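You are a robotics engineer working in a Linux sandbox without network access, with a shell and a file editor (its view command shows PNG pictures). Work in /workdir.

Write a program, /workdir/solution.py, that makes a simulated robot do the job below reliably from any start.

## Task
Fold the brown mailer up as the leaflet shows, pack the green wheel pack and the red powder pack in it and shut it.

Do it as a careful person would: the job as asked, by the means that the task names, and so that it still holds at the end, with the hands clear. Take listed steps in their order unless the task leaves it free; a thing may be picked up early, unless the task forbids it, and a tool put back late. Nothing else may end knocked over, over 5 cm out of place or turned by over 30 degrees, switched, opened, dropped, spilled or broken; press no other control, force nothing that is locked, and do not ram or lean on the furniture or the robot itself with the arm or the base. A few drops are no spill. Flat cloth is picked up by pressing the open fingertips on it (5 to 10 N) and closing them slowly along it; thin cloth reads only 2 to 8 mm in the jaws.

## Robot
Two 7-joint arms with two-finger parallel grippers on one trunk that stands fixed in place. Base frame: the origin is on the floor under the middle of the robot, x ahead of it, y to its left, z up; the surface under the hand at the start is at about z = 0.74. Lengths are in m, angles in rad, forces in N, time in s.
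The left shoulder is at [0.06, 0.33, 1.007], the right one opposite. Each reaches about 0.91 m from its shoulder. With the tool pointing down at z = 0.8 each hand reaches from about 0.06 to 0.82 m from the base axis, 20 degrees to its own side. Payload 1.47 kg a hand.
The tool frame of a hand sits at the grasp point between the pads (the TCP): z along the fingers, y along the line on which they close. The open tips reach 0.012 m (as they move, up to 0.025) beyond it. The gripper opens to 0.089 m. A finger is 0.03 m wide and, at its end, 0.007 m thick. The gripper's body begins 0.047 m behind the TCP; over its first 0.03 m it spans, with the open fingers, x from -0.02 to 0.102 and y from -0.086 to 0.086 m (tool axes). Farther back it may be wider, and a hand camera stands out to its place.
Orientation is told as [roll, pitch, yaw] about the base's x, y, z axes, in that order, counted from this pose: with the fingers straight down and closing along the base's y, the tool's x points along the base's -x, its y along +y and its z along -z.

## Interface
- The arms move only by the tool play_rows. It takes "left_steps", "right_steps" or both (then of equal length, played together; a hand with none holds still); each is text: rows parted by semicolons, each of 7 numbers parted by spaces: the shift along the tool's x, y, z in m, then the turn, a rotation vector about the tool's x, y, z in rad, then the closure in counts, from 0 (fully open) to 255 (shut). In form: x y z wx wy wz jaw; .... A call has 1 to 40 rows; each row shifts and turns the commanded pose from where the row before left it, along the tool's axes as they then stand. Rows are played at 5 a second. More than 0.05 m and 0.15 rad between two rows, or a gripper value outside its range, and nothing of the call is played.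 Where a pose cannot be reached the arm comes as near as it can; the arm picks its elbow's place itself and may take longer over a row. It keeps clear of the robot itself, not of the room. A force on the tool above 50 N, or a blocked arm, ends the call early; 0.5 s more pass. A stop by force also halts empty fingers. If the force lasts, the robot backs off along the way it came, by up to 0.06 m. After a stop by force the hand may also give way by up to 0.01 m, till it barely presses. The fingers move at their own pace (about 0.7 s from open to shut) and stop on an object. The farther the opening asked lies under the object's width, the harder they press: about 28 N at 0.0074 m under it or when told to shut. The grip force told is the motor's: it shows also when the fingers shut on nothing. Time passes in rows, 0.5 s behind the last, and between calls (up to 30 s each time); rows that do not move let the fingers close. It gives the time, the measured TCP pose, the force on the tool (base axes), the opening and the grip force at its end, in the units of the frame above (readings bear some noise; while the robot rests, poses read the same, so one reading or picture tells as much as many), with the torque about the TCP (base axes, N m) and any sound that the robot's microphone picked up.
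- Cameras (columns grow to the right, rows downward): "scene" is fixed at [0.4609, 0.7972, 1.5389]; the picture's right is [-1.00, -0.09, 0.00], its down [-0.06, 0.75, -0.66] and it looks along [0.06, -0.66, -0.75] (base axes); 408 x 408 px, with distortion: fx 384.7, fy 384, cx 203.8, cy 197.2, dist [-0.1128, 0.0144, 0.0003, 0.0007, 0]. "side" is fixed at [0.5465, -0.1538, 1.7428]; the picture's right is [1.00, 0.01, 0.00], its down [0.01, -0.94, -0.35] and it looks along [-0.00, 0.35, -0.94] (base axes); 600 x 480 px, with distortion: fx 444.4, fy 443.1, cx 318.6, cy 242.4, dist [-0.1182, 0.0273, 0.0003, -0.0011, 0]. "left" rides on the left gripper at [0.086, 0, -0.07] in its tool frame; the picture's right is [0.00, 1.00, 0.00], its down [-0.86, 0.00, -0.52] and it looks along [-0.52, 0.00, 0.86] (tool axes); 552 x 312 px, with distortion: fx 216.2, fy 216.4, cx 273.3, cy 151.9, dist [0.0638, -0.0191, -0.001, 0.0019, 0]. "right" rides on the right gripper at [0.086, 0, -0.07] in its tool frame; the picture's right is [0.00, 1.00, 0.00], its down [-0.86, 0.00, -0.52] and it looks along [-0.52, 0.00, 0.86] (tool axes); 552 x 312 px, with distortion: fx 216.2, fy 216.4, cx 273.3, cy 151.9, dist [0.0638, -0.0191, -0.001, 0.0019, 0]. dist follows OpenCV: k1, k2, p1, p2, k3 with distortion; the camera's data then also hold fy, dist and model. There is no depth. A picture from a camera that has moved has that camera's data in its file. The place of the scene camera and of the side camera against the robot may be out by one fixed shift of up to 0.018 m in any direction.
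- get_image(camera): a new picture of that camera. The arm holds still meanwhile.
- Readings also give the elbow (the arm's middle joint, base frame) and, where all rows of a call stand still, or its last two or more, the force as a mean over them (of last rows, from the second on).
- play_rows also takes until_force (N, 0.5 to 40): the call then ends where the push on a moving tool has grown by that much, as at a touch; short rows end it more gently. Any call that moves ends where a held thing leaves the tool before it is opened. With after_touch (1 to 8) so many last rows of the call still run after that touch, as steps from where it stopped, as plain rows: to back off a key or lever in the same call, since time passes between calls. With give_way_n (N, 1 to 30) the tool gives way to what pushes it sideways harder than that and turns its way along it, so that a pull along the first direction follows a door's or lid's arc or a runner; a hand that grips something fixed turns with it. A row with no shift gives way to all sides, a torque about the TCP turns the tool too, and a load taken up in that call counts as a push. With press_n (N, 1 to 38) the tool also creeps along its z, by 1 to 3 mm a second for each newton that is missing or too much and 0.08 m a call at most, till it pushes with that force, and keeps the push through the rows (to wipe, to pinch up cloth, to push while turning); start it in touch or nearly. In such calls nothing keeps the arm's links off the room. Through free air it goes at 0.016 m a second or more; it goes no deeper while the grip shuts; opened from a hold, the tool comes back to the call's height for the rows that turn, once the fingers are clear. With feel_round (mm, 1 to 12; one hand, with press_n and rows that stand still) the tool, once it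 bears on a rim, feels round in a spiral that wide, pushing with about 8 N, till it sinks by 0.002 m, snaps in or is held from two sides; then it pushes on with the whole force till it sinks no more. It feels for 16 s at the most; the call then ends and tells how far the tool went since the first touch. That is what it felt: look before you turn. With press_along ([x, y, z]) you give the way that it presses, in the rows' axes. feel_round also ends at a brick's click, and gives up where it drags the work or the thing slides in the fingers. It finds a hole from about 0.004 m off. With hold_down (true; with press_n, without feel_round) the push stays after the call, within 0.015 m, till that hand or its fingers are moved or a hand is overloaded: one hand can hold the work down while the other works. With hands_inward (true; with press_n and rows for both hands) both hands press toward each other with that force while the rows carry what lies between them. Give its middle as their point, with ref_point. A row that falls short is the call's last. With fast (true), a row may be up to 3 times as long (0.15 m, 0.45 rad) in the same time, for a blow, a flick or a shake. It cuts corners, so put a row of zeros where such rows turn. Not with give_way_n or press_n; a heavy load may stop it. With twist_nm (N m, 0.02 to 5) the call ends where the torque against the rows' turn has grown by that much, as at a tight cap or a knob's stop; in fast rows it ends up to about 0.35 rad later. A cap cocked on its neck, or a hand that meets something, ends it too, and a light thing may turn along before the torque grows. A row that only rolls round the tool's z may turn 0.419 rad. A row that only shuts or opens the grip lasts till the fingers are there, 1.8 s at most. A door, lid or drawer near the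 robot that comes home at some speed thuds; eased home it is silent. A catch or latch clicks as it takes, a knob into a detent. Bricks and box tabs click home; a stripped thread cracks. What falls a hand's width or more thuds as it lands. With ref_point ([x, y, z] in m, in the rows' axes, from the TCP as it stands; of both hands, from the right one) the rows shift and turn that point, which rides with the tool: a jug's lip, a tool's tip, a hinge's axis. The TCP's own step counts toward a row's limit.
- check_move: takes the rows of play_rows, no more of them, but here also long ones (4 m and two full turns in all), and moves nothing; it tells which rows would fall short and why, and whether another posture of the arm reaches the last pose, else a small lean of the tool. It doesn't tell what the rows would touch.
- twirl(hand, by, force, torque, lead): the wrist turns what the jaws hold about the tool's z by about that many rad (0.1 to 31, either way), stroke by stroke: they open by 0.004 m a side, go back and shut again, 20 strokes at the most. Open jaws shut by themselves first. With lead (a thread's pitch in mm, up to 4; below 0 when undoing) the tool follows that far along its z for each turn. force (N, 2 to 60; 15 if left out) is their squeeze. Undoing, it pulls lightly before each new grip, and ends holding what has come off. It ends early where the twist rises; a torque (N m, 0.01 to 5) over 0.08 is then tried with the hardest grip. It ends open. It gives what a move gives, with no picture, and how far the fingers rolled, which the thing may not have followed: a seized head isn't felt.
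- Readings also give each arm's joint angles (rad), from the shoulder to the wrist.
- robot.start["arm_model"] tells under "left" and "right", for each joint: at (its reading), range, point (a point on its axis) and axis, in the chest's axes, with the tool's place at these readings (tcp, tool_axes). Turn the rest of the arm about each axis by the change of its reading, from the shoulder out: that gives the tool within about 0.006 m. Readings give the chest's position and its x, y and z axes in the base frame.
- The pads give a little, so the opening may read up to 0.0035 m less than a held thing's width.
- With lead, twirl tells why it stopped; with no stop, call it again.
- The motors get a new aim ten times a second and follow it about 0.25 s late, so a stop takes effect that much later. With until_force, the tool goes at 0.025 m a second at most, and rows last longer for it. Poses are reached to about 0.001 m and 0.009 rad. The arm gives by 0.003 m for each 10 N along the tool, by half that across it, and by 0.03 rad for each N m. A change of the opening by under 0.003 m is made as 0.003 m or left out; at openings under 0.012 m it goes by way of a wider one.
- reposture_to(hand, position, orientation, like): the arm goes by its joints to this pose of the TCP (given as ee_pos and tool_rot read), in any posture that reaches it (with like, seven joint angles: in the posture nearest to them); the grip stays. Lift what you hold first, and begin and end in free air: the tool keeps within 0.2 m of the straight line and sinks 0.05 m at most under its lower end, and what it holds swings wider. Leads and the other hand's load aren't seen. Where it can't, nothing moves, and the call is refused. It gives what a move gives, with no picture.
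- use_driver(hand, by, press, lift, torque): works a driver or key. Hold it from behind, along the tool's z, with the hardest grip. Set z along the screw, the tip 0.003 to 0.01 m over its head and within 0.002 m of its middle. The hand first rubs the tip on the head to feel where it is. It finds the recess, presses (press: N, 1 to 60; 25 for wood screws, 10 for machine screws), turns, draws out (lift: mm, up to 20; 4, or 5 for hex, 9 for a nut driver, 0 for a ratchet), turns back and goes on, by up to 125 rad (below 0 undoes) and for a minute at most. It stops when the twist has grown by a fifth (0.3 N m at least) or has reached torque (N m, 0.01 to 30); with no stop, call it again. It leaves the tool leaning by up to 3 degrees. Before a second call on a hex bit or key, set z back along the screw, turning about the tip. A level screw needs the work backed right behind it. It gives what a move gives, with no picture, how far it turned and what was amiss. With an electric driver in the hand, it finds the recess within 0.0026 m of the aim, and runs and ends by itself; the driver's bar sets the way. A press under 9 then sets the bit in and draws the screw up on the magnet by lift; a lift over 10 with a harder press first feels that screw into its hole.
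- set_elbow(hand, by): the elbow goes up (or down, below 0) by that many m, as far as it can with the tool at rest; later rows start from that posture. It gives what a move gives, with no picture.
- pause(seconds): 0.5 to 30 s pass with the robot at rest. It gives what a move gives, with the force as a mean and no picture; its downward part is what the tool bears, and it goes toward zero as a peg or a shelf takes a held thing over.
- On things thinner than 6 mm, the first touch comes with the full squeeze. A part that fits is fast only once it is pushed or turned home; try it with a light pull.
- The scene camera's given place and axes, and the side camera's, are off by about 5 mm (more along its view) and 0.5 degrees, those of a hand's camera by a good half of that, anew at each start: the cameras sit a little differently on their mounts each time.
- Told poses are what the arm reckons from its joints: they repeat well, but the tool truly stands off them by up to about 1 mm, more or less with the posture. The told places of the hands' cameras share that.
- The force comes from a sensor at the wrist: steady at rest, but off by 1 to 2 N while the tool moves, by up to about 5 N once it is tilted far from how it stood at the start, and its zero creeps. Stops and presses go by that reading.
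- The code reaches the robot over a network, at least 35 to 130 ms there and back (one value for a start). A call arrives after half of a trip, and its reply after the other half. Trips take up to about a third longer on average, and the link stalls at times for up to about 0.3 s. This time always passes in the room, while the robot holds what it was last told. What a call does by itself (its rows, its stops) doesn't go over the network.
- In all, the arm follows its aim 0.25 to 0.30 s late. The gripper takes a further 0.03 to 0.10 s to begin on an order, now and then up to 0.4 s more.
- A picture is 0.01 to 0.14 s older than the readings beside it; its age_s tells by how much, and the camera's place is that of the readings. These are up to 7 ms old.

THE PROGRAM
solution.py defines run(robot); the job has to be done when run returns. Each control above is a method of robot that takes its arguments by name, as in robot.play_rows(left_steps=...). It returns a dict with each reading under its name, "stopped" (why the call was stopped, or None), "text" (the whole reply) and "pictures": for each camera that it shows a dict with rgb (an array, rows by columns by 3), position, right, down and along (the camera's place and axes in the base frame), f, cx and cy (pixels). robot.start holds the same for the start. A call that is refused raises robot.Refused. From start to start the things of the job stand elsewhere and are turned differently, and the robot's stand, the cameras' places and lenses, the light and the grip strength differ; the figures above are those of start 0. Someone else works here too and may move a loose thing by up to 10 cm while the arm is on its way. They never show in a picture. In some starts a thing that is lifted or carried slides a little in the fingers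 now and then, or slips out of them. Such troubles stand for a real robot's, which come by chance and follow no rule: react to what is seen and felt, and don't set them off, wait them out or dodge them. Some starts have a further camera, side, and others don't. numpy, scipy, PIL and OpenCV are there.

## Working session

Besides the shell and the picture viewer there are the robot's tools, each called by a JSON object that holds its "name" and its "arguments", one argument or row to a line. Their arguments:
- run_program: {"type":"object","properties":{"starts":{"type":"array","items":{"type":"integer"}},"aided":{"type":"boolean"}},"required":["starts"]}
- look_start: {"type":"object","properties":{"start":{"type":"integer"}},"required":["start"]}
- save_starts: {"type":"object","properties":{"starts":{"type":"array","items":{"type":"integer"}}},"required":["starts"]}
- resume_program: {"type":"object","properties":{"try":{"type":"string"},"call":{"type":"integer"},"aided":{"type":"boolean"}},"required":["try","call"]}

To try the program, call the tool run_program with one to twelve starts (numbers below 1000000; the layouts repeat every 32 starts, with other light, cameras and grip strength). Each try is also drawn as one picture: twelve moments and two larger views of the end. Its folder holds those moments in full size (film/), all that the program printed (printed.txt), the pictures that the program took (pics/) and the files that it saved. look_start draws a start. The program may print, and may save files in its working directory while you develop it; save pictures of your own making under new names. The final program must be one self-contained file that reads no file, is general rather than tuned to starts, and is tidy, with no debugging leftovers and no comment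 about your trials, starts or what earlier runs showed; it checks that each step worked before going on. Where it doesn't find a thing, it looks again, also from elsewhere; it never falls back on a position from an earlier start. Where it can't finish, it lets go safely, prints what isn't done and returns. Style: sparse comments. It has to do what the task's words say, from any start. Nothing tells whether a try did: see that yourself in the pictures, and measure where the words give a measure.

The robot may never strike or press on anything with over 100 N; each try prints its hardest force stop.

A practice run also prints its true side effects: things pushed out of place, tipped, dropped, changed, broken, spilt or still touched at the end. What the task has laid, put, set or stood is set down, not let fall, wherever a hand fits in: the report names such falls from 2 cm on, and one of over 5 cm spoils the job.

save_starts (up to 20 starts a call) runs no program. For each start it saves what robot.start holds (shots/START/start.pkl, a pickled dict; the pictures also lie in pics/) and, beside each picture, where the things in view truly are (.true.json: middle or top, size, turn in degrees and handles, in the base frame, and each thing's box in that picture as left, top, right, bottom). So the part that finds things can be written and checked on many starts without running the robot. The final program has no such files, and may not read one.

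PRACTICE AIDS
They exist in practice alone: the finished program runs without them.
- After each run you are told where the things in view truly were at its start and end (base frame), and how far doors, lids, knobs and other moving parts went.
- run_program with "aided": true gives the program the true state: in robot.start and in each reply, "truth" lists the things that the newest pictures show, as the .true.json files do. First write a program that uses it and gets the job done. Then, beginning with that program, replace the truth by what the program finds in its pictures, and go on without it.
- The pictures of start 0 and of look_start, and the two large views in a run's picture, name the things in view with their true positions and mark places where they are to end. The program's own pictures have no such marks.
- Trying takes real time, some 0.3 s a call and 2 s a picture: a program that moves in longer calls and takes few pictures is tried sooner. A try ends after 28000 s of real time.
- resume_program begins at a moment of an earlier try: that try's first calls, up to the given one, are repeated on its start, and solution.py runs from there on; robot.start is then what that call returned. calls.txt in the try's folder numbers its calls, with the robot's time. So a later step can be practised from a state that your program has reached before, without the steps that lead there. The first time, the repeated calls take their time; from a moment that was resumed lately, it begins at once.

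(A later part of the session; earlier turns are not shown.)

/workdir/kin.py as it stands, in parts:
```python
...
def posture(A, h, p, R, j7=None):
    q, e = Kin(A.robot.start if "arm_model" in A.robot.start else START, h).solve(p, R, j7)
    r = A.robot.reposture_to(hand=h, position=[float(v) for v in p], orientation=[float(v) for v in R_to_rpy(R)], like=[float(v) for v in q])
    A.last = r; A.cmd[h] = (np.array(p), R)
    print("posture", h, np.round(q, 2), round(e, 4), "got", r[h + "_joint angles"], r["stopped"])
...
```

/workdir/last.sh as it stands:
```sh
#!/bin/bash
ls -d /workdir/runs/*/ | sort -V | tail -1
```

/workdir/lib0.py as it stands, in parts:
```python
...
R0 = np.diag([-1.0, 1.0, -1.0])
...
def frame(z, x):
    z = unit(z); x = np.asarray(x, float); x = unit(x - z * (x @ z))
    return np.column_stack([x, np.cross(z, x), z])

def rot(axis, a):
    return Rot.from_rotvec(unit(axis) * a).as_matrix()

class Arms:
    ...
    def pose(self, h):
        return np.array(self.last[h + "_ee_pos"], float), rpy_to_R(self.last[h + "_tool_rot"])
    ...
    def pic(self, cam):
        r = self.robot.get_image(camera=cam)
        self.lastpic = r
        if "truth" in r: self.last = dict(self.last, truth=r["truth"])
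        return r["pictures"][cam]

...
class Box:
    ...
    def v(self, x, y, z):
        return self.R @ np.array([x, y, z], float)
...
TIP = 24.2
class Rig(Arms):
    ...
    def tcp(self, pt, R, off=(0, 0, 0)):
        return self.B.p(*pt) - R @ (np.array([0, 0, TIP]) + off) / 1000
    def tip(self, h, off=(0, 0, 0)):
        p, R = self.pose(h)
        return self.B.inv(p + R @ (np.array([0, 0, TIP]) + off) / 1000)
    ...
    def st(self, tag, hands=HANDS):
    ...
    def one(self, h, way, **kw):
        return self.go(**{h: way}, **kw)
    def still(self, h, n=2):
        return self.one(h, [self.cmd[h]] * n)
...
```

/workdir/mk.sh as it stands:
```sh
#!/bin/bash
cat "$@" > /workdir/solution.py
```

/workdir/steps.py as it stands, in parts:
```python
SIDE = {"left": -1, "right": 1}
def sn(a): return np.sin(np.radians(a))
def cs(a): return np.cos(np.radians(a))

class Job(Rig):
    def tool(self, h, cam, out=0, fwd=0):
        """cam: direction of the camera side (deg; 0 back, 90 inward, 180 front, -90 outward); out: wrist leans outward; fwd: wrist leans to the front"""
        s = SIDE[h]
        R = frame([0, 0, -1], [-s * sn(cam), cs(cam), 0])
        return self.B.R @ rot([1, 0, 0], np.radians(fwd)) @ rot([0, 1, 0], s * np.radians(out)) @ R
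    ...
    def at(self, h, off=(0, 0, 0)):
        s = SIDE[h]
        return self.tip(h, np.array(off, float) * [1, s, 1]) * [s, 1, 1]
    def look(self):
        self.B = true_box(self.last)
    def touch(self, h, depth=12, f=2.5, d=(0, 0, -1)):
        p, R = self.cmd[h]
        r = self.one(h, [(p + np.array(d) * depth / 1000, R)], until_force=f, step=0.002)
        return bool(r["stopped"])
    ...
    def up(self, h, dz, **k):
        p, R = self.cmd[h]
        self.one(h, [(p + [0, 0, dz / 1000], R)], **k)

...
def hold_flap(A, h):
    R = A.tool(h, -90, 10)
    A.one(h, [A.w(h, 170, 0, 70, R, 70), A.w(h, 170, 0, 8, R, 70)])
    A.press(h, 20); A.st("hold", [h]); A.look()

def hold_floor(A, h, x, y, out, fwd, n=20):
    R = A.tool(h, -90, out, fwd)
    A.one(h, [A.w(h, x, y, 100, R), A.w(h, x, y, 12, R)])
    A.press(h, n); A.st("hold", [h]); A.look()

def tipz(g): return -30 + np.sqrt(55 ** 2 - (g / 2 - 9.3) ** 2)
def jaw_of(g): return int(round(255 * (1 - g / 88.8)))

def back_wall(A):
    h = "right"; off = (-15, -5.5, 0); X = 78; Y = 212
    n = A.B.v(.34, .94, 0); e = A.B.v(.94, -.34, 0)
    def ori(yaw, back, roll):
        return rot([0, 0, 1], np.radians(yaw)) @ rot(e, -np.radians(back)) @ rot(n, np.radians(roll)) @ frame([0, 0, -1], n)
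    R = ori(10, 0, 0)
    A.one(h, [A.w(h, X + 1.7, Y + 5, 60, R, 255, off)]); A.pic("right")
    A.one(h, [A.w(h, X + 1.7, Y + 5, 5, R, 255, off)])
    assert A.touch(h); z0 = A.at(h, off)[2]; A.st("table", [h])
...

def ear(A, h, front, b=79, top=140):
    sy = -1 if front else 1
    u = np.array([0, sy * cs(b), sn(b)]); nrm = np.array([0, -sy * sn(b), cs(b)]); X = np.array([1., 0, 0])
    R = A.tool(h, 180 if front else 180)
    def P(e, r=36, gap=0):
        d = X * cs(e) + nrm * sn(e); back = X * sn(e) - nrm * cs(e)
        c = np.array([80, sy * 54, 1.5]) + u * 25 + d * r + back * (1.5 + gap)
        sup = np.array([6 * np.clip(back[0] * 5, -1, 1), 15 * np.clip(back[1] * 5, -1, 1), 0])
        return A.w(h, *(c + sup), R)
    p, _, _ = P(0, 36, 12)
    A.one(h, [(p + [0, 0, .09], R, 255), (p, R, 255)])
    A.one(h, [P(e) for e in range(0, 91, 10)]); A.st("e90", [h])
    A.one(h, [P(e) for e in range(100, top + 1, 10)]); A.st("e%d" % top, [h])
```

{"name": "resume_program", "arguments": {
  "try": "022_start17",
  "call": 49,
  "aided": true
}}

```text
start 17: the program ran to its end; ended at 219 s after 23 calls; force stops 0; side effects: ml box left inner is still touched; picture: runs/023_start17/film.png
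truly, at the start (base frame, m): brown mailer middle [0.545, 0.072, 0.741], turned -84.0 degrees; green wheel pack middle [0.649, 0.382, 0.75], turned 95.0 degrees; brown mailer inside top [0.549, 0.073, 0.743], turned -84.0 degrees; red powder pack middle [0.618, -0.227, 0.749], turned -120.0 degrees; brown mailer right inner wall middle [0.563, -0.111, 0.741], turned to 0.0 degrees (shut 90.0, open 0.0); brown mailer right wall top middle [0.56, -0.077, 0.741], turned to 0.0 degrees (shut 90.0, open 0.0); brown mailer right front ear middle [0.472, -0.039, 0.741], turned to -0.0 degrees (shut 90.0, open 0.0); brown mailer right outer wall middle [0.557, -0.042, 0.741], turned to -0.0 degrees (shut 90.0, open 0.0); brown mailer right back ear middle [0.639, -0.023, 0.741], turned to 0.0 degrees (shut 90.0, open 0.0); brown mailer front wall middle [0.461, 0.064, 0.741], turned to 0.0 degrees (shut 90.0, open 0.0); brown mailer right lid wing middle [0.724, -0.006, 0.741], turned to 0.0 degrees (shut 90.0, open 0.0); brown mailer back wall middle [0.631, 0.081, 0.741], turned to -0.0 degrees (shut 90.0, open 0.0); brown mailer lid middle [0.714, 0.089, 0.741], turned to -0.0 degrees (shut 90.0, open 0.0); brown mailer left front ear middle [0.452, 0.167, 0.741], turned to -0.0 degrees (shut 90.0, open 0.0); brown mailer left outer wall middle [0.534, 0.187, 0.741], turned to -0.0 degrees (shut 90.0, open 0.0)
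truly, at the end (base frame, m): brown mailer middle [0.488, -0.004, 0.742], turned -88.0 degrees; green wheel pack middle [0.649, 0.382, 0.75], turned 95.0 degrees; brown mailer inside top [0.492, -0.004, 0.743], turned -88.0 degrees; red powder pack middle [0.618, -0.227, 0.749], turned -120.0 degrees; brown mailer left inner wall middle [0.48, 0.18, 0.741], turned to 0.5 degrees (shut 90.0, open 0.0); brown mailer left wall top middle [0.482, 0.146, 0.741], turned to -0.2 degrees (shut 90.0, open 0.0); brown mailer left outer wall middle [0.483, 0.111, 0.742], turned to -0.5 degrees (shut 90.0, open 0.0); brown mailer left back ear middle [0.544, 0.102, 0.771], turned to -1.2 degrees (shut 90.0, open 0.0); brown mailer left front ear middle [0.399, 0.096, 0.743], turned to 0.3 degrees (shut 90.0, open 0.0); brown mailer front wall middle [0.403, -0.008, 0.742], turned to 1.0 degrees (shut 90.0, open 0.0); brown mailer lid middle [0.564, -0.001, 0.855], turned to 1.2 degrees (shut 90.0, open 0.0); brown mailer left lid wing middle [0.56, 0.094, 0.855], turned to 0.0 degrees (shut 90.0, open 0.0); brown mailer back wall middle [0.548, -0.002, 0.773], turned to 78.4 degrees (shut 90.0, open 0.0); brown mailer tuck flap middle [0.578, -0.001, 0.934], turned to 0.0 degrees (shut 90.0, open 0.0); brown mailer right lid wing middle [0.567, -0.096, 0.855], turned to 1.4 degrees (shut 90.0, open 0.0); brown mailer right front ear middle [0.408, -0.111, 0.742], turned to 0.1 degrees (shut 90.0, open 0.0)
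truly, parts that move: brown mailer right inner wall turns from 90 (shut) to 0 (open) degrees: 0 at the start, 0 to 0 on the way, -0 at the end; brown mailer right wall top turns from 90 (shut) to 0 (open) degrees: 0 at the start, 0 to 0 on the way, -0 at the end; brown mailer right front ear turns from 90 (shut) to 0 (open) degrees: -0 at the start, -0 to 0.1 on the way, 0.1 at the end; brown mailer right outer wall turns from 90 (shut) to 0 (open) degrees: -0 at the start, -0 to 0.2 on the way, 0.2 at the end; brown mailer right back ear turns from 90 (shut) to 0 (open) degrees: 0 at the start, -2 to 0 on the way, -1.3 at the end; brown mailer front wall turns from 90 (shut) to 0 (open) degrees: 0 at the start, -1.2 to 1 on the way, 1 at the end; brown mailer right lid wing turns from 90 (shut) to 0 (open) degrees: 0 at the start, 0 to 2.6 on the way, 1.4 at the end; brown mailer back wall turns from 90 (shut) to 0 (open) degrees: -0 at the start, -0 to 108.3 on the way, 78.4 at the end
```

```bash
cd /workdir; cut -c1-220 $(./last.sh)log.txt | sed 's/oF.*t0//'
```

```text
posture right [ 0.75 -0.05 -0.    2.35 -0.1   0.77  2.36] 0.0 got [0.578, -0.054, 0.176, 2.346, -0.089, 0.773, 2.346] None
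top 0.5    t=171 r[-34.9 -79.5   4.4] F[0.7 0.2 0.5] w50.4  F=-1 B=79 LID=1 lbe=-1 rbe=-1 lo=-1 li=1
edge 61.0  t=174 r[-34.2 -90.    1.1] F[ 0.9 -3.1  0.2] w50.8  B=78 LID=1 lbe=-1 rbe=-1 li=1
t12        t=177 r[-35.4 -82.2  17.8] F[ 0.6 -0.   0.4] w50.4  F=1 B=78 LID=1 lbe=-1 rbe=-1 lo=-1 li=1
t25        t=179 r[-34.3 -75.2  34.5] F[ 0.9 -0.8  0.5] w50.4  F=1 B=78 LID=1 lbe=-1 rbe=-1 lo=-1 li=1
t41        t=181 r[-35.7 -66.3  43.6] F[ 1.  -0.3  0.4] w50.4  F=1 B=78 LID=1 lbe=-1 rbe=-1 lo=-1 li=1
rest       t=185 r[ -35.  -100.6   15.1] F[ 1.  -0.3  0.7] w50.4  F=1 B=78 LID=1 lbe=-1 li=1
f60        t=188 r[-35.4 -60.3  56.7] F[ 0.8 -0.7  0.4] w50.4  F=1 B=78 LID=1 lbe=-1 rbe=-1 li=1
f120       t=191 r[-34.8  -4.5  58. ] F[ 0.5 -0.6  0.5] w50.4  F=1 B=78 LID=1 lbe=-1 rbe=-1 li=1 rw=1
f136       t=193 r[-35.1   7.5  49.6] F[ 0.7 -0.9  0.7] w50.4  F=1 B=78 LID=1 lbe=-1 rbe=-1 li=1 rw=1
f142       t=194 r[-35.1  10.7  45.6] F[ 0.6 -0.7  0.7] w50.4  F=1 B=78 LID=1 lbe=-1 rbe=-1 rw=1
free       t=218 r[-34.8 -54.5 112.5] F[ 0.6 -0.3 -0.1] w50.4  F=1 B=78 LID=1 lbe=-1 rw=1
end        t=218 l[-170.1    0.8    0.1] F[-1.3 -3.4 20. ] w66.2 r[-34.8 -54.5 112.5] F[ 0.6 -0.3 -0.1] w50.4 | M[0.488, -0.004, 0.742] y-88.0 t0 F=1 B=78 LID=1 lbe=-1 rw=1
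```

```bash
cd /workdir; python3 - <<'EOF'
s=open('steps.py').read()
a=s.index('def back_wall'); b=s.index('def ear(')
new='''class Lid:
    """poses of the right fingertip's corner behind the far edge of the right wing"""
    off = (-15, -5.5, 0)
    def __init__(self, A):
        self.A = A; self.x0, self.L, self.z0 = 78.7, 95.9, .6
    def ori(self, yaw, back, roll):
        n = self.A.B.v(.34, .94, 0); e = self.A.B.v(.94, -.34, 0)
        return rot([0, 0, 1], np.radians(yaw)) @ rot(e, -np.radians(back)) @ rot(n, np.radians(roll)) @ frame([0, 0, -1], n)
    def P(self, b, k, R, dz=0, dy=0):
        t = b + k
        return self.A.w("right", self.x0, 54 + 63 * cs(b) + self.L * cs(t) - dy, self.z0 + 63 * sn(b) + self.L * sn(t) - dz, R, 255, self.off)
    def Q(self, b, k, dz=None, dy=None):
        t = b + k
        R = self.ori(np.interp(t, [30, 70], [-4, 15]), np.interp(t, [40, 90], [15, 5]), 32)
        return self.P(b, k, R, np.interp(t, [50, 90], [0, 8]) if dz is None else dz, np.interp(t, [16, 30], [.7, 0]) if dy is None else dy)

def back_lift(A):
    h = "right"; C = Lid(A); off = C.off; X = 78; Y = 212
    n = A.B.v(.34, .94, 0)
    R = C.ori(10, 0, 0)
    posture(A, h, A.w(h, 130, 180, 120, R)[0], R)
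    A.one(h, [A.w(h, X + 1.7, Y + 5, 60, R, 255, off)]); A.pic("right")
    A.one(h, [A.w(h, X + 1.7, Y + 5, 5, R, 255, off)])
    assert A.touch(h); C.z0 = A.at(h, off)[2]; A.st("table", [h])
    along = lambda t: dict(press_n=3.5, press_along=list(A.cmd[h][1].T @ (-n * cs(t) - [0, 0, sn(t)])))
    A.one(h, [A.w(h, X, Y, C.z0, R, 255, off)] * 6, **along(0)); A.st("edge", [h])
    C.x0, y0, _ = A.at(h, off); C.L = y0 - 117
    for ks in (np.arange(.5, 4.1, .5), np.arange(4.5, 8.1, .5)):
        A.one(h, [C.P(k, k, C.ori(10, np.interp(k, [3, 8], [0, 15]), np.interp(k, [1, 8], [0, 32])), 0, 1) for k in ks], **along(ks[3] * 1.5)); A.st("lid%d" % ks[-1], [h])
    A.one(h, [C.P(8, 8, C.ori(y, 15, 32), 0, 1.3) for y in (7, 4, 1, -2, -4)], **along(10)); A.st("walk", [h])
    K = lambda b: np.interp(b, [8, 25], [8, 17])
    A.one(h, [C.Q(b, K(b)) for b in [*range(9, 21, 1), *range(22, 46, 2), *range(48, 67, 3)]]); A.st("b66", [h])
    A.one(h, [C.Q(b, 10, 8, -3) for b in range(66, 17, -6)]); A.st("free", [h])

def back_fold(A):
    h = "right"; C = Lid(A)
    A.one(h, [C.Q(b, 14, 8, 0) for b in [*range(18, 60, 3), *range(60, 129, 4)]]); A.st("b128", [h])
    A.last = A.robot.pause(seconds=20)
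    A.one(h, [C.Q(b, 10, 8, 0) for b in range(128, 55, -8)]); A.st("free", [h])
    A.one(h, [A.w(h, 190, 130, 150, A.cmd[h][1]), A.w(h, 190, -60, 150, A.cmd[h][1])])

def blade(A, h, hinge, d, cam, g):
    """pose(radial, z, lean) of the outer finger's pad edge; hinge and d in the hand's mirrored frame"""
    s = SIDE[h]; D = A.B.v(s * d[0], d[1], 0); R0 = A.tool(h, cam)
    side = np.sign(R0[:, 1] @ D); j = jaw_of(g); off = np.array([0, side * g / 2, tipz(g) - TIP])
    def W(r, z, a):
        R = rot(np.cross([0, 0, 1], D), np.radians(a)) @ R0
        return (A.tcp((s * (hinge[0] + r * d[0]), hinge[1] + r * d[1], z), R, off), R, j)
    def now():
        p = A.tip(h, off) * [s, 1, 1]
        return (p[:2] - hinge) @ np.array(d, float), p[2]
    return W, now, D

def scoop(A, h, hinge, d, L, cam, top, n, g=50, lean=25):
    W, now, D = blade(A, h, hinge, d, cam, g)
    w = W(L, 110, 6); posture(A, h, w[0], w[1])
    A.one(h, [W(L + 5, 60, 6)]); A.pic(h)
    A.one(h, [W(14, 12, 6)]); assert A.touch(h); z0 = now()[1] - 3 + .2; A.st("top %.1f" % z0, [h])
    A.one(h, [W(14, 8, 6), W(L + 4, 8, 6), W(L + 4, z0, 6)])
    along = lambda t, f=n: dict(press_n=f, press_along=list(A.cmd[h][1].T @ (-D * cs(t) - [0, 0, sn(t)])))
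    A.one(h, [W(L + .5, z0, 6)] * 4, **along(0, 3)); A.one(h, [A.cmd[h]] * 4, **along(0))
    r0 = now()[0]; A.st("edge %.1f" % r0, [h])
    for ts in (np.arange(1, 12, 1.5), np.arange(13, 26, 2), np.arange(27, top + 1, 2)):
        A.one(h, [W(r0 - L * (1 - cs(t)) - 1.2, z0 + L * sn(t), np.interp(t, [3, 25], [6, lean])) for t in ts], **along(ts[len(ts) // 2]))
        A.st("t%.0f" % ts[-1], [h])
    A.still(h, 10)
    A.one(h, [W(L + 10, L * sn(top) - 5, lean)]); A.st("rest", [h])
    return W

def front_lift(A):
    scoop(A, "right", (40, -54), (0, -1), 62.7, -90, 41, 7); A.up("right", 80)

def front_fold(A):
    h = "right"; L = 62.7
    W, now, D = blade(A, h, (-30, -54), (0, -1), -90, 40)
    w = W(L + 8, 110, 25); posture(A, h, w[0], w[1])
    A.one(h, [W(L + 8, 42, 25), W(L + 8, 5, 25)]); A.pic(h); A.st("rest", [h])
    def P(t):
        if t <= 65: return W(L * cs(t) + 1.5 * sn(t) - 8 * sn(25), 1.5 + L * sn(t) - 1.5 * cs(t) - 8 * cs(25), 25)
        return W(54.7 * cs(t) + 1.5 * sn(t), 1.5 + 54.7 * sn(t) - 1.5 * cs(t), 25)
    A.one(h, [P(t) for t in range(12, 61, 4)]); A.st("f60", [h])
    A.one(h, [P(t) for t in range(65, 121, 5)]); A.st("f120", [h])
    A.one(h, [P(t) for t in (124, 128, 132, 136)]); A.st("f136", [h])
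    A.one(h, [P(t) for t in (138, 140, 142)]); A.st("f142", [h]); A.pic("side"); A.pic("scene")
    A.last = A.robot.pause(seconds=20)
    A.one(h, [P(t) for t in range(135, 69, -8)] + [W(25, 110, 10)]); A.st("free", [h])

'''
open('steps.py','w').write(s[:a]+new+s[b:])
EOF
cat > exp/e13.py <<'EOF'
def run(robot):
    A = Job(robot); A.look()
    R = A.tool("left", -90, 20)
    posture(A, "left", A.w("left", 100, -5, 120, R)[0], R)
    hold_floor(A, "left", 10, -5, 20, 0, 22)
    front_lift(A)
    back_lift(A)
    A.up("left", 70); hold_flap(A, "left")
    back_fold(A)
    front_fold(A)
    A.pic("side"); A.pic("scene"); A.st("end")
EOF
./mk.sh lib0.py kin.py steps.py exp/e13.py
```

```text
(no output)
```

{"name": "resume_program", "arguments": {
  "try": "014_start17",
  "call": 8,
  "aided": true
}}

```text
start 17: the program ran to its end; ended at 159 s after 50 calls; force stops 0; side effects: ml box left inner is still touched; picture: runs/024_start17/film.png
truly, at the start (base frame, m): brown mailer middle [0.545, 0.072, 0.741], turned -84.0 degrees; green wheel pack middle [0.649, 0.382, 0.75], turned 95.0 degrees; brown mailer inside top [0.549, 0.073, 0.743], turned -84.0 degrees; red powder pack middle [0.618, -0.227, 0.749], turned -120.0 degrees; brown mailer right inner wall middle [0.563, -0.111, 0.741], turned to 0.0 degrees (shut 90.0, open 0.0); brown mailer right wall top middle [0.56, -0.077, 0.741], turned to 0.0 degrees (shut 90.0, open 0.0); brown mailer right front ear middle [0.472, -0.039, 0.741], turned to -0.0 degrees (shut 90.0, open 0.0); brown mailer right outer wall middle [0.557, -0.042, 0.741], turned to -0.0 degrees (shut 90.0, open 0.0); brown mailer right back ear middle [0.639, -0.023, 0.741], turned to 0.0 degrees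 (shut 90.0, open 0.0); brown mailer front wall middle [0.461, 0.064, 0.741], turned to 0.0 degrees (shut 90.0, open 0.0); brown mailer right lid wing middle [0.724, -0.006, 0.741], turned to 0.0 degrees (shut 90.0, open 0.0); brown mailer back wall middle [0.631, 0.081, 0.741], turned to -0.0 degrees (shut 90.0, open 0.0); brown mailer lid middle [0.714, 0.089, 0.741], turned to -0.0 degrees (shut 90.0, open 0.0); brown mailer left front ear middle [0.452, 0.167, 0.741], turned to -0.0 degrees (shut 90.0, open 0.0); brown mailer left outer wall middle [0.534, 0.187, 0.741], turned to -0.0 degrees (shut 90.0, open 0.0)
truly, at the end (base frame, m): brown mailer middle [0.492, -0.004, 0.742], turned -87.0 degrees; green wheel pack middle [0.649, 0.382, 0.75], turned 95.0 degrees; brown mailer inside top [0.496, -0.004, 0.743], turned -87.0 degrees; red powder pack middle [0.618, -0.227, 0.749], turned -120.0 degrees; brown mailer left inner wall middle [0.481, 0.18, 0.741], turned to 0.3 degrees (shut 90.0, open 0.0); brown mailer left wall top middle [0.483, 0.146, 0.741], turned to -0.2 degrees (shut 90.0, open 0.0); brown mailer left outer wall middle [0.485, 0.111, 0.742], turned to -0.0 degrees (shut 90.0, open 0.0); brown mailer left front ear middle [0.401, 0.095, 0.742], turned to 0.0 degrees (shut 90.0, open 0.0); brown mailer left back ear middle [0.569, 0.105, 0.742], turned to 0.1 degrees (shut 90.0, open 0.0); brown mailer front wall middle [0.407, -0.009, 0.742], turned to 0.1 degrees (shut 90.0, open 0.0); brown mailer right front ear middle [0.414, -0.112, 0.742], turned to 0.0 degrees (shut 90.0, open 0.0); brown mailer left lid wing middle [0.655, 0.101, 0.742], turned to 0.0 degrees (shut 90.0, open 0.0); brown mailer back wall middle [0.577, 0.001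, 0.742], turned to -0.0 degrees (shut 90.0, open 0.0); brown mailer right outer wall middle [0.498, -0.119, 0.742], turned to 0.0 degrees (shut 90.0, open 0.0); brown mailer right wall top middle [0.5, -0.153, 0.742], turned to -0.0 degrees (shut 90.0, open 0.0); brown mailer right back ear middle [0.582, -0.102, 0.742], turned to 0.0 degrees (shut 90.0, open 0.0)
truly, parts that move: brown mailer right inner wall turns from 90 (shut) to 0 (open) degrees: 0 at the start, 0 to 0 on the way, -0 at the end; brown mailer right wall top turns from 90 (shut) to 0 (open) degrees: 0 at the start, 0 to 0 on the way, -0 at the end; brown mailer right front ear turns from 90 (shut) to 0 (open) degrees: -0 at the start, -0 to -0 on the way, 0 at the end; brown mailer right outer wall turns from 90 (shut) to 0 (open) degrees: -0 at the start, -0 to 0.1 on the way, 0 at the end; brown mailer right back ear turns from 90 (shut) to 0 (open) degrees: 0 at the start, 0 to 0 on the way, 0 at the end; brown mailer front wall turns from 90 (shut) to 0 (open) degrees: 0 at the start, -0.1 to 0.2 on the way, 0.1 at the end; brown mailer right lid wing turns from 90 (shut) to 0 (open) degrees: 0 at the start, 0 to 0 on the way, 0 at the end; brown mailer back wall turns from 90 (shut) to 0 (open) degrees: -0 at the start, -0 to -0 on the way, -0 at the end
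```

```bash
cd /workdir; cut -c1-220 $(./last.sh)log.txt | sed 's/oF.*| M//'
```

```text
posture left [ 0.39  0.04 -0.    2.31  0.5   0.71  1.64] 0.0 got [0.356, 0.044, 0.037, 2.302, 0.496, 0.709, 1.641] None
hold       t=29 l[-9.6 -4.   7.9] F[-4.7 -6.5 20.6] [0.485, -0.003, 0.741] y-87.0 t0 
posture right [ 0.73 -0.03 -0.    2.38 -0.1   0.71  2.33] 0.0 got [0.52, -0.03, 0.208, 2.381, -0.091, 0.714, 2.318] None
top 1.1    t=36 r[ 40.2 -42.9   5. ] F[0.3 0.1 0.5] w50.8 [0.485, -0.003, 0.741] y-87.0 t0 
edge 58.3  t=41 r[ 40.9 -87.3   1.3] F[ 1.7 -5.4  0.5] w51.5 [0.488, -0.003, 0.741] y-87.0 t0 
t12        t=43 r[ 38.7 -78.5  18.7] F[ 0.8 -0.4  0.5] w50.8 [0.491, -0.003, 0.741] y-87.0 t0 
t25        t=45 r[ 40.8 -64.1  32.4] F[ 1.  -0.7  0.4] w50.8 [0.491, -0.003, 0.741] y-87.0 t0 
t41        t=48 r[ 39.5 -57.1  40.5] F[ 1.  -0.4  0.6] w50.8 [0.491, -0.003, 0.741] y-87.0 t0 
rest       t=51 r[  40.1 -103.4   45. ] F[ 0.9 -0.4  0.8] w50.8 [0.491, -0.003, 0.741] y-87.0 t0 
posture right [ 0.33  0.67 -0.01  1.33  0.    1.14  0.45] 0.0 got [0.326, 0.674, -0.005, 1.326, 0.005, 1.138, 0.456] None
table      t=62 r[ 87.5 230.2   3.6] F[ 0.1 -0.2  0. ] [0.491, -0.003, 0.741] y-87.0 t0 
edge       t=64 r[ 83.5 219.4   3.7] F[0.  0.1 0.1] [0.491, -0.003, 0.741] y-87.0 t0 
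lid4       t=66 r[ 78.4 205.6  17.9] F[-0.3 -0.3  0.5] [0.491, -0.003, 0.741] y-87.0 t0 
lid8       t=68 r[ 78. 202.  30.] F[-0.3 -0.3  0.3] [0.491, -0.003, 0.741] y-87.0 t0 
walk       t=70 r[ 82.5 202.7  28.7] F[-0.  -0.6  0.5] [0.491, -0.003, 0.741] y-87.0 t0 
b66        t=77 r[ 80.9 103.7 137.2] F[-0.1 -0.3  0.5] [0.491, -0.003, 0.741] y-87.0 t0 
free       t=80 r[ 85.  206.3  49.4] F[ 0.1 -0.7  0.5] [0.491, -0.003, 0.741] y-87.0 t0 
hold       t=86 l[-170.7    0.2    0. ] F[-3.2 -6.1 20.5] w67.3 [0.491, -0.004, 0.742] y-87.0 t0 
b128       t=93 r[ 84.2 -46.3  97.7] F[ 0.4 -0.3  0.4] [0.491, -0.004, 0.742] y-87.0 t0 
free       t=117 r[ 84.7 142.3 126.9] F[-0.2 -0.2  0.7] [0.491, -0.004, 0.742] y-87.0 t0 
posture right [ 0.92 -0.01  0.    2.42 -0.67  0.55  2.99] 0.0 got [0.323, -0.017, 0.599, 2.421, -0.654, 0.536, 2.974] None
rest       t=125 r[ -30.  -105.9   13.8] F[ 0.6 -0.6  0.4] w40.0 [0.491, -0.004, 0.742] y-87.0 t0 
f60        t=129 r[-29.9 -65.4  56.3] F[ 0.7 -0.6  0.4] w40.0 [0.491, -0.004, 0.742] y-87.0 t0 
f120       t=132 r[-30.2  -9.7  57.8] F[ 0.8 -0.5  0.6] w40.0 [0.491, -0.004, 0.742] y-87.0 t0 
f136       t=134 r[-30.3   2.2  48.8] F[ 0.8 -0.6  0.5] w40.0 [0.491, -0.004, 0.742] y-87.0 t0 
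f142       t=135 r[-30.2   6.6  44.6] F[ 0.6 -0.5  0.6] w40.0 [0.491, -0.004, 0.742] y-87.0 t0 
free       t=159 r[-30.  -59.7 112.9] F[ 0.3 -0.3  0.1] w40.0 [0.492, -0.004, 0.742] y-87.0 t0 
end        t=159 l[-171.6   -3.8    0.2] F[-2.8 -3.2 19.8] w66.2 r[-30.  -59.7 112.9] F[ 0.3 -0.3  0.1] w40.0 | M[0.492, -0.004, 0.742] y-87.0 t0 
```

```bash
cd /workdir; ls; wc -l *.py exp/*.py
```

```text
camlib.py
exp
geo.py
kin.py
last.sh
leaf.py
lib0.py
mk.sh
mont.py
pics
poses.pkl
rect.py
runs
shots
solution.py
start0
steps.py
summ.py
t1.py
tab.py
v
   19 camlib.py
   29 geo.py
   44 kin.py
   23 leaf.py
  157 lib0.py
   21 mont.py
   22 rect.py
  397 solution.py
  185 steps.py
   11 summ.py
    9 t1.py
   16 tab.py
   27 exp/e1.py
   12 exp/e10.py
   14 exp/e11.py
    7 exp/e12.py
   11 exp/e13.py
   27 exp/e2.py
   34 exp/e3.py
   28 exp/e4.py
   15 exp/e5.py
    9 exp/e6.py
   26 exp/e7.py
    6 exp/e8.py
    3 exp/e8b.py
   33 exp/e9.py
 1185 total
```

```bash
cd /workdir; cat lib0.py; cat kin.py
```

```text
import numpy as np, cv2, pickle, os, time
from scipy.spatial.transform import Rotation as Rot

R0 = np.diag([-1.0, 1.0, -1.0])
HANDS = ("left", "right")
np.set_printoptions(precision=4, suppress=True, linewidth=200)

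_log = open("log.txt", "w") if os.path.exists(".link") else None
_print = print
def print(*a, **k):
    _print(*a, file=_log, flush=True, **k)

def unit(v):
    v = np.asarray(v, float)
    return v / np.linalg.norm(v)

def rpy_to_R(rpy):
    return Rot.from_euler("xyz", rpy).as_matrix() @ R0

def R_to_rpy(R):
    return Rot.from_matrix(R @ R0.T).as_euler("xyz")

def frame(z, x):
    z = unit(z); x = np.asarray(x, float); x = unit(x - z * (x @ z))
    return np.column_stack([x, np.cross(z, x), z])

def rot(axis, a):
    return Rot.from_rotvec(unit(axis) * a).as_matrix()

class Arms:
    def __init__(self, robot):
        self.robot = robot
        self.last = robot.start
        self.cmd = {h: self.pose(h) for h in HANDS}
        self.jaw = {h: int(np.clip(255 * (1 - self.last[h + "_grip_width"] / 0.0888), 0, 255)) for h in HANDS}
    def pose(self, h):
        return np.array(self.last[h + "_ee_pos"], float), rpy_to_R(self.last[h + "_tool_rot"])
    def force(self, h):
        return np.array(self.last[h + "_force"], float)
    def dense(self, h, way, step, turn):
        p, R = self.cmd[h]; j = self.jaw[h]; out = []
        for w in way:
            q, S = np.asarray(w[0], float), (w[1] if w[1] is not None else R)
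            j = w[2] if len(w) > 2 and w[2] is not None else j
            rv = Rot.from_matrix(R.T @ S).as_rotvec()
            n = max(1, int(np.ceil(np.linalg.norm(q - p) / step - 1e-6)), int(np.ceil(np.linalg.norm(rv) / turn - 1e-6)))
            for i in range(1, n + 1):
                out.append((p + (q - p) * i / n, R @ Rot.from_rotvec(rv * i / n).as_matrix(), j))
            p, R = q, S
        return out
    def text(self, h, pts):
        p, R = self.cmd[h]; rows = []
        for q, S, j in pts:
            d = R.T @ (q - p); w = Rot.from_matrix(R.T @ S).as_rotvec()
            rows.append(" ".join("%.6f" % v for v in (*d, *w)) + " %d" % j)
            p, R = q, S
        return "; ".join(rows)
    def go(self, left=None, right=None, step=0.04, turn=0.14, **kw):
        ways = {h: self.dense(h, w, step, turn) for h, w in (("left", left), ("right", right)) if w}
        n = max(len(w) for w in ways.values())
        for w in ways.values():
            w += [w[-1]] * (n - len(w))
        for i in range(0, n, 40):
            r = self.robot.play_rows(**{h + "_steps": self.text(h, w[i:i + 40]) for h, w in ways.items()}, **kw)
            self.last = r
            for h, w in ways.items():
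                q, S, j = w[i:i + 40][-1]
                self.cmd[h] = (q, S); self.jaw[h] = j
            if r["stopped"] or "press_n" in kw:
                for h in ways: self.cmd[h] = self.pose(h)
            else:
                for h in ways:
                    if np.linalg.norm(self.force(h)) < 1.5:
                        p, R = self.pose(h); q, S = self.cmd[h]
                        self.cmd[h] = (q + 0.4 * (p - q), S @ Rot.from_rotvec(0.3 * Rot.from_matrix(S.T @ R).as_rotvec()).as_matrix())
            extra = [l for l in r["text"].split("\n") if not l.startswith(("t:", "left_", "right_", "chest", "left joints", "right joints"))]
            extra = [e for e in extra if "as much as was asked" not in e and "stops so far" not in e]
            if extra: print("  >>", [e[:200] for e in extra])
            if any("short" in l or "reach" in l for l in extra):
                for h in ways: self.cmd[h] = self.pose(h)
                print([r[h + "_joint angles"] for h in HANDS])
                raise RuntimeError("short")
            if r["stopped"]:
                break
        return r
    def show(self, tag=""):
        s = "%s t=%.1f" % (tag, self.last["t"])
        for h in HANDS:
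            p, R = self.pose(h); q, S = self.cmd[h]
            s += " | %s p=%s e=%s a=%.3f F=%s w=%.4f" % (h[0], p, np.round((p - q) * 1000, 1), Rot.from_matrix(R.T @ S).magnitude(), np.round(self.force(h), 1), self.last[h + "_grip_width"])
        print(s)
    def pic(self, cam):
        r = self.robot.get_image(camera=cam)
        self.lastpic = r
        if "truth" in r: self.last = dict(self.last, truth=r["truth"])
        return r["pictures"][cam]

def truth(r):
    return {t["name"].replace("brown mailer ", ""): t for t in r.get("truth", [])}

SHORT = {"front wall": "F", "back wall": "B", "lid": "LID", "tuck flap": "TUCK", "left front ear": "lfe", "right front ear": "rfe", "left back ear": "lbe", "right back ear": "rbe",
         "left outer wall": "lo", "left wall top": "lt", "left inner wall": "li", "right outer wall": "ro", "right wall top": "rt", "right inner wall": "ri", "left lid wing": "lw", "right lid wing": "rw"}

def angles(r):
    T = truth(r); m = T.get("brown mailer")
    s = "M%s y%s t%s " % (m["centre"], m["yaw"], m["tilt"]) if m else ""
    if m and "lid" in T and "back wall" not in T:
        d = np.array(T["lid"]["pivot"]) - m["centre"]; y = np.radians(m["yaw"])
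        s += "B~%.0f " % np.degrees(np.arctan2(d[2], -d[0] * np.sin(y) + d[1] * np.cos(y) - 0.054))
    return s + " ".join("%s=%.0f" % (v, T[k]["now"]) for k, v in SHORT.items() if k in T and abs(T[k]["now"]) > 0.5)

class Box:
    def __init__(self, x, y, yaw, z=0.74):
        self.o = np.array([x, y, z]); self.yaw = yaw; self.R = rot([0, 0, 1], yaw)
    def p(self, x, y, z):
        return self.o + self.R @ np.array([x, y, z]) / 1000
    def v(self, x, y, z):
        return self.R @ np.array([x, y, z], float)
    def inv(self, p):
        return self.R.T @ (np.asarray(p) - self.o) * 1000

def true_box(r):
    T = truth(r); m = T["brown mailer"]; yaw = np.radians(m["yaw"])
    for a, b in (("left inner wall", "right inner wall"), ("left wall top", "right wall top"), ("left outer wall", "right outer wall")):
        if a in T and b in T:
            d = np.array(T[b]["pivot"]) - T[a]["pivot"]; yaw = np.arctan2(d[1], d[0]); break
    return Box(m["centre"][0], m["centre"][1], yaw)

TIP = 24.2
class Rig(Arms):
    """tip-based moves in the box frame (mm)"""
    def tcp(self, pt, R, off=(0, 0, 0)):
        return self.B.p(*pt) - R @ (np.array([0, 0, TIP]) + off) / 1000
    def tip(self, h, off=(0, 0, 0)):
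        p, R = self.pose(h)
        return self.B.inv(p + R @ (np.array([0, 0, TIP]) + off) / 1000)
    def ori(self, z, x):
        return frame(self.B.v(*z), self.B.v(*x))
    def st(self, tag, hands=HANDS):
        s = "%-10s t=%.0f" % (tag, self.last["t"])
        for h in hands:
            p, R = self.pose(h); q, S = self.cmd[h]
            s += " %s%s F%s" % (h[0], np.round(self.tip(h), 1), np.round(self.B.R.T @ self.force(h), 1))
            e = np.linalg.norm(p - q) * 1000
            if e > 1.5: s += " ERR%.1f" % e
            if 0.0005 < self.last[h + "_grip_width"] < 0.088: s += " w%.1f" % (self.last[h + "_grip_width"] * 1000)
        if len(hands) == 1: s += " oF%s" % np.round(self.B.R.T @ self.force(HANDS[hands[0] == "left"]), 1)
        print(s, "|", angles(self.last))
    def one(self, h, way, **kw):
        return self.go(**{h: way}, **kw)
    def still(self, h, n=2):
        return self.one(h, [self.cmd[h]] * n)
    def hold(self, h, pt, R, n=15, jaw=255):
        off = (0, 0, -12 if jaw == 0 else 0)
        self.one(h, [(self.tcp((pt[0], pt[1], pt[2] + 8), R, off), R, jaw)])
        self.one(h, [(self.tcp((pt[0], pt[1], pt[2] - 6), R, off), R, jaw)], until_force=3, step=0.002)
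        self.one(h, [self.cmd[h]] * 5, press_n=n, press_along=list(R.T @ [0, 0, -1]), hold_down=True)
class Kin:
    def __init__(self, start, h):
        m = start["arm_model"][h]
        self.at = np.array(m["at"]); self.rng = np.array(m["range"])
        self.pt = np.array(m["point"]) + start["chest position"]; self.ax = np.array([unit(a) for a in m["axis"]])
        self.p0 = np.array(m["tcp"]) + start["chest position"]
        self.R0 = Rot.from_matrix(np.array(m["tool_axes"]).T).as_matrix()
    def fk(self, q):
        R = np.eye(3); t = np.zeros(3); P = []; X = []
        for a, c, d in zip(self.ax, self.pt, q - self.at):
            P.append(R @ c + t); X.append(R @ a)
            S = cv2.Rodrigues(a * d)[0]
            t = t + R @ (c - S @ c); R = R @ S
        return R @ self.p0 + t, R @ self.R0, np.array(P), np.array(X)
    def ik(self, p, R, q, n=60):
        q = np.array(q, float)
        for _ in range(n):
            a, S, P, X = self.fk(q)
            e = np.r_[p - a, 0.3 * cv2.Rodrigues(R @ S.T)[0].ravel()]
            if np.linalg.norm(e) < 1e-4: break
            J = np.vstack([np.cross(X, a - P).T, 0.3 * X.T])
            dq = J.T @ np.linalg.solve(J @ J.T + 1e-4 * np.eye(6), e)
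            q = np.clip(q + dq * min(1, 0.25 / np.abs(dq).max()), self.rng[:, 0], self.rng[:, 1])
        return q, np.linalg.norm(e)
    def solve(self, p, R, j7=None):
        """natural posture: elbow up, joint 3 near zero"""
        best = None
        d = p - self.pt[0]
        az = np.arctan2(d[1], d[0]) * np.sign(self.ax[0][2])
        for s7 in ((-2, 0, 2) if j7 is None else (j7,)):
            q = np.array([az, 0.2, 0, 1.7, 0, 1.2, s7])
            for _ in range(6):
                q[2] *= 0.3
                q, e = self.ik(p, R, q, 40)
            c = e * 1000 + abs(q[6]) * 0.1 + abs(q[2]) + 0.3 * abs(q[4])
            if best is None or c < best[0]: best = (c, q, e)
        return best[1], best[2]

def posture(A, h, p, R, j7=None):
    q, e = Kin(A.robot.start if "arm_model" in A.robot.start else START, h).solve(p, R, j7)
    r = A.robot.reposture_to(hand=h, position=[float(v) for v in p], orientation=[float(v) for v in R_to_rpy(R)], like=[float(v) for v in q])
    A.last = r; A.cmd[h] = (np.array(p), R)
    print("posture", h, np.round(q, 2), round(e, 4), "got", r[h + "_joint angles"], r["stopped"])
START = pickle.load(open("/workdir/shots/16/start.pkl", "rb"))
```

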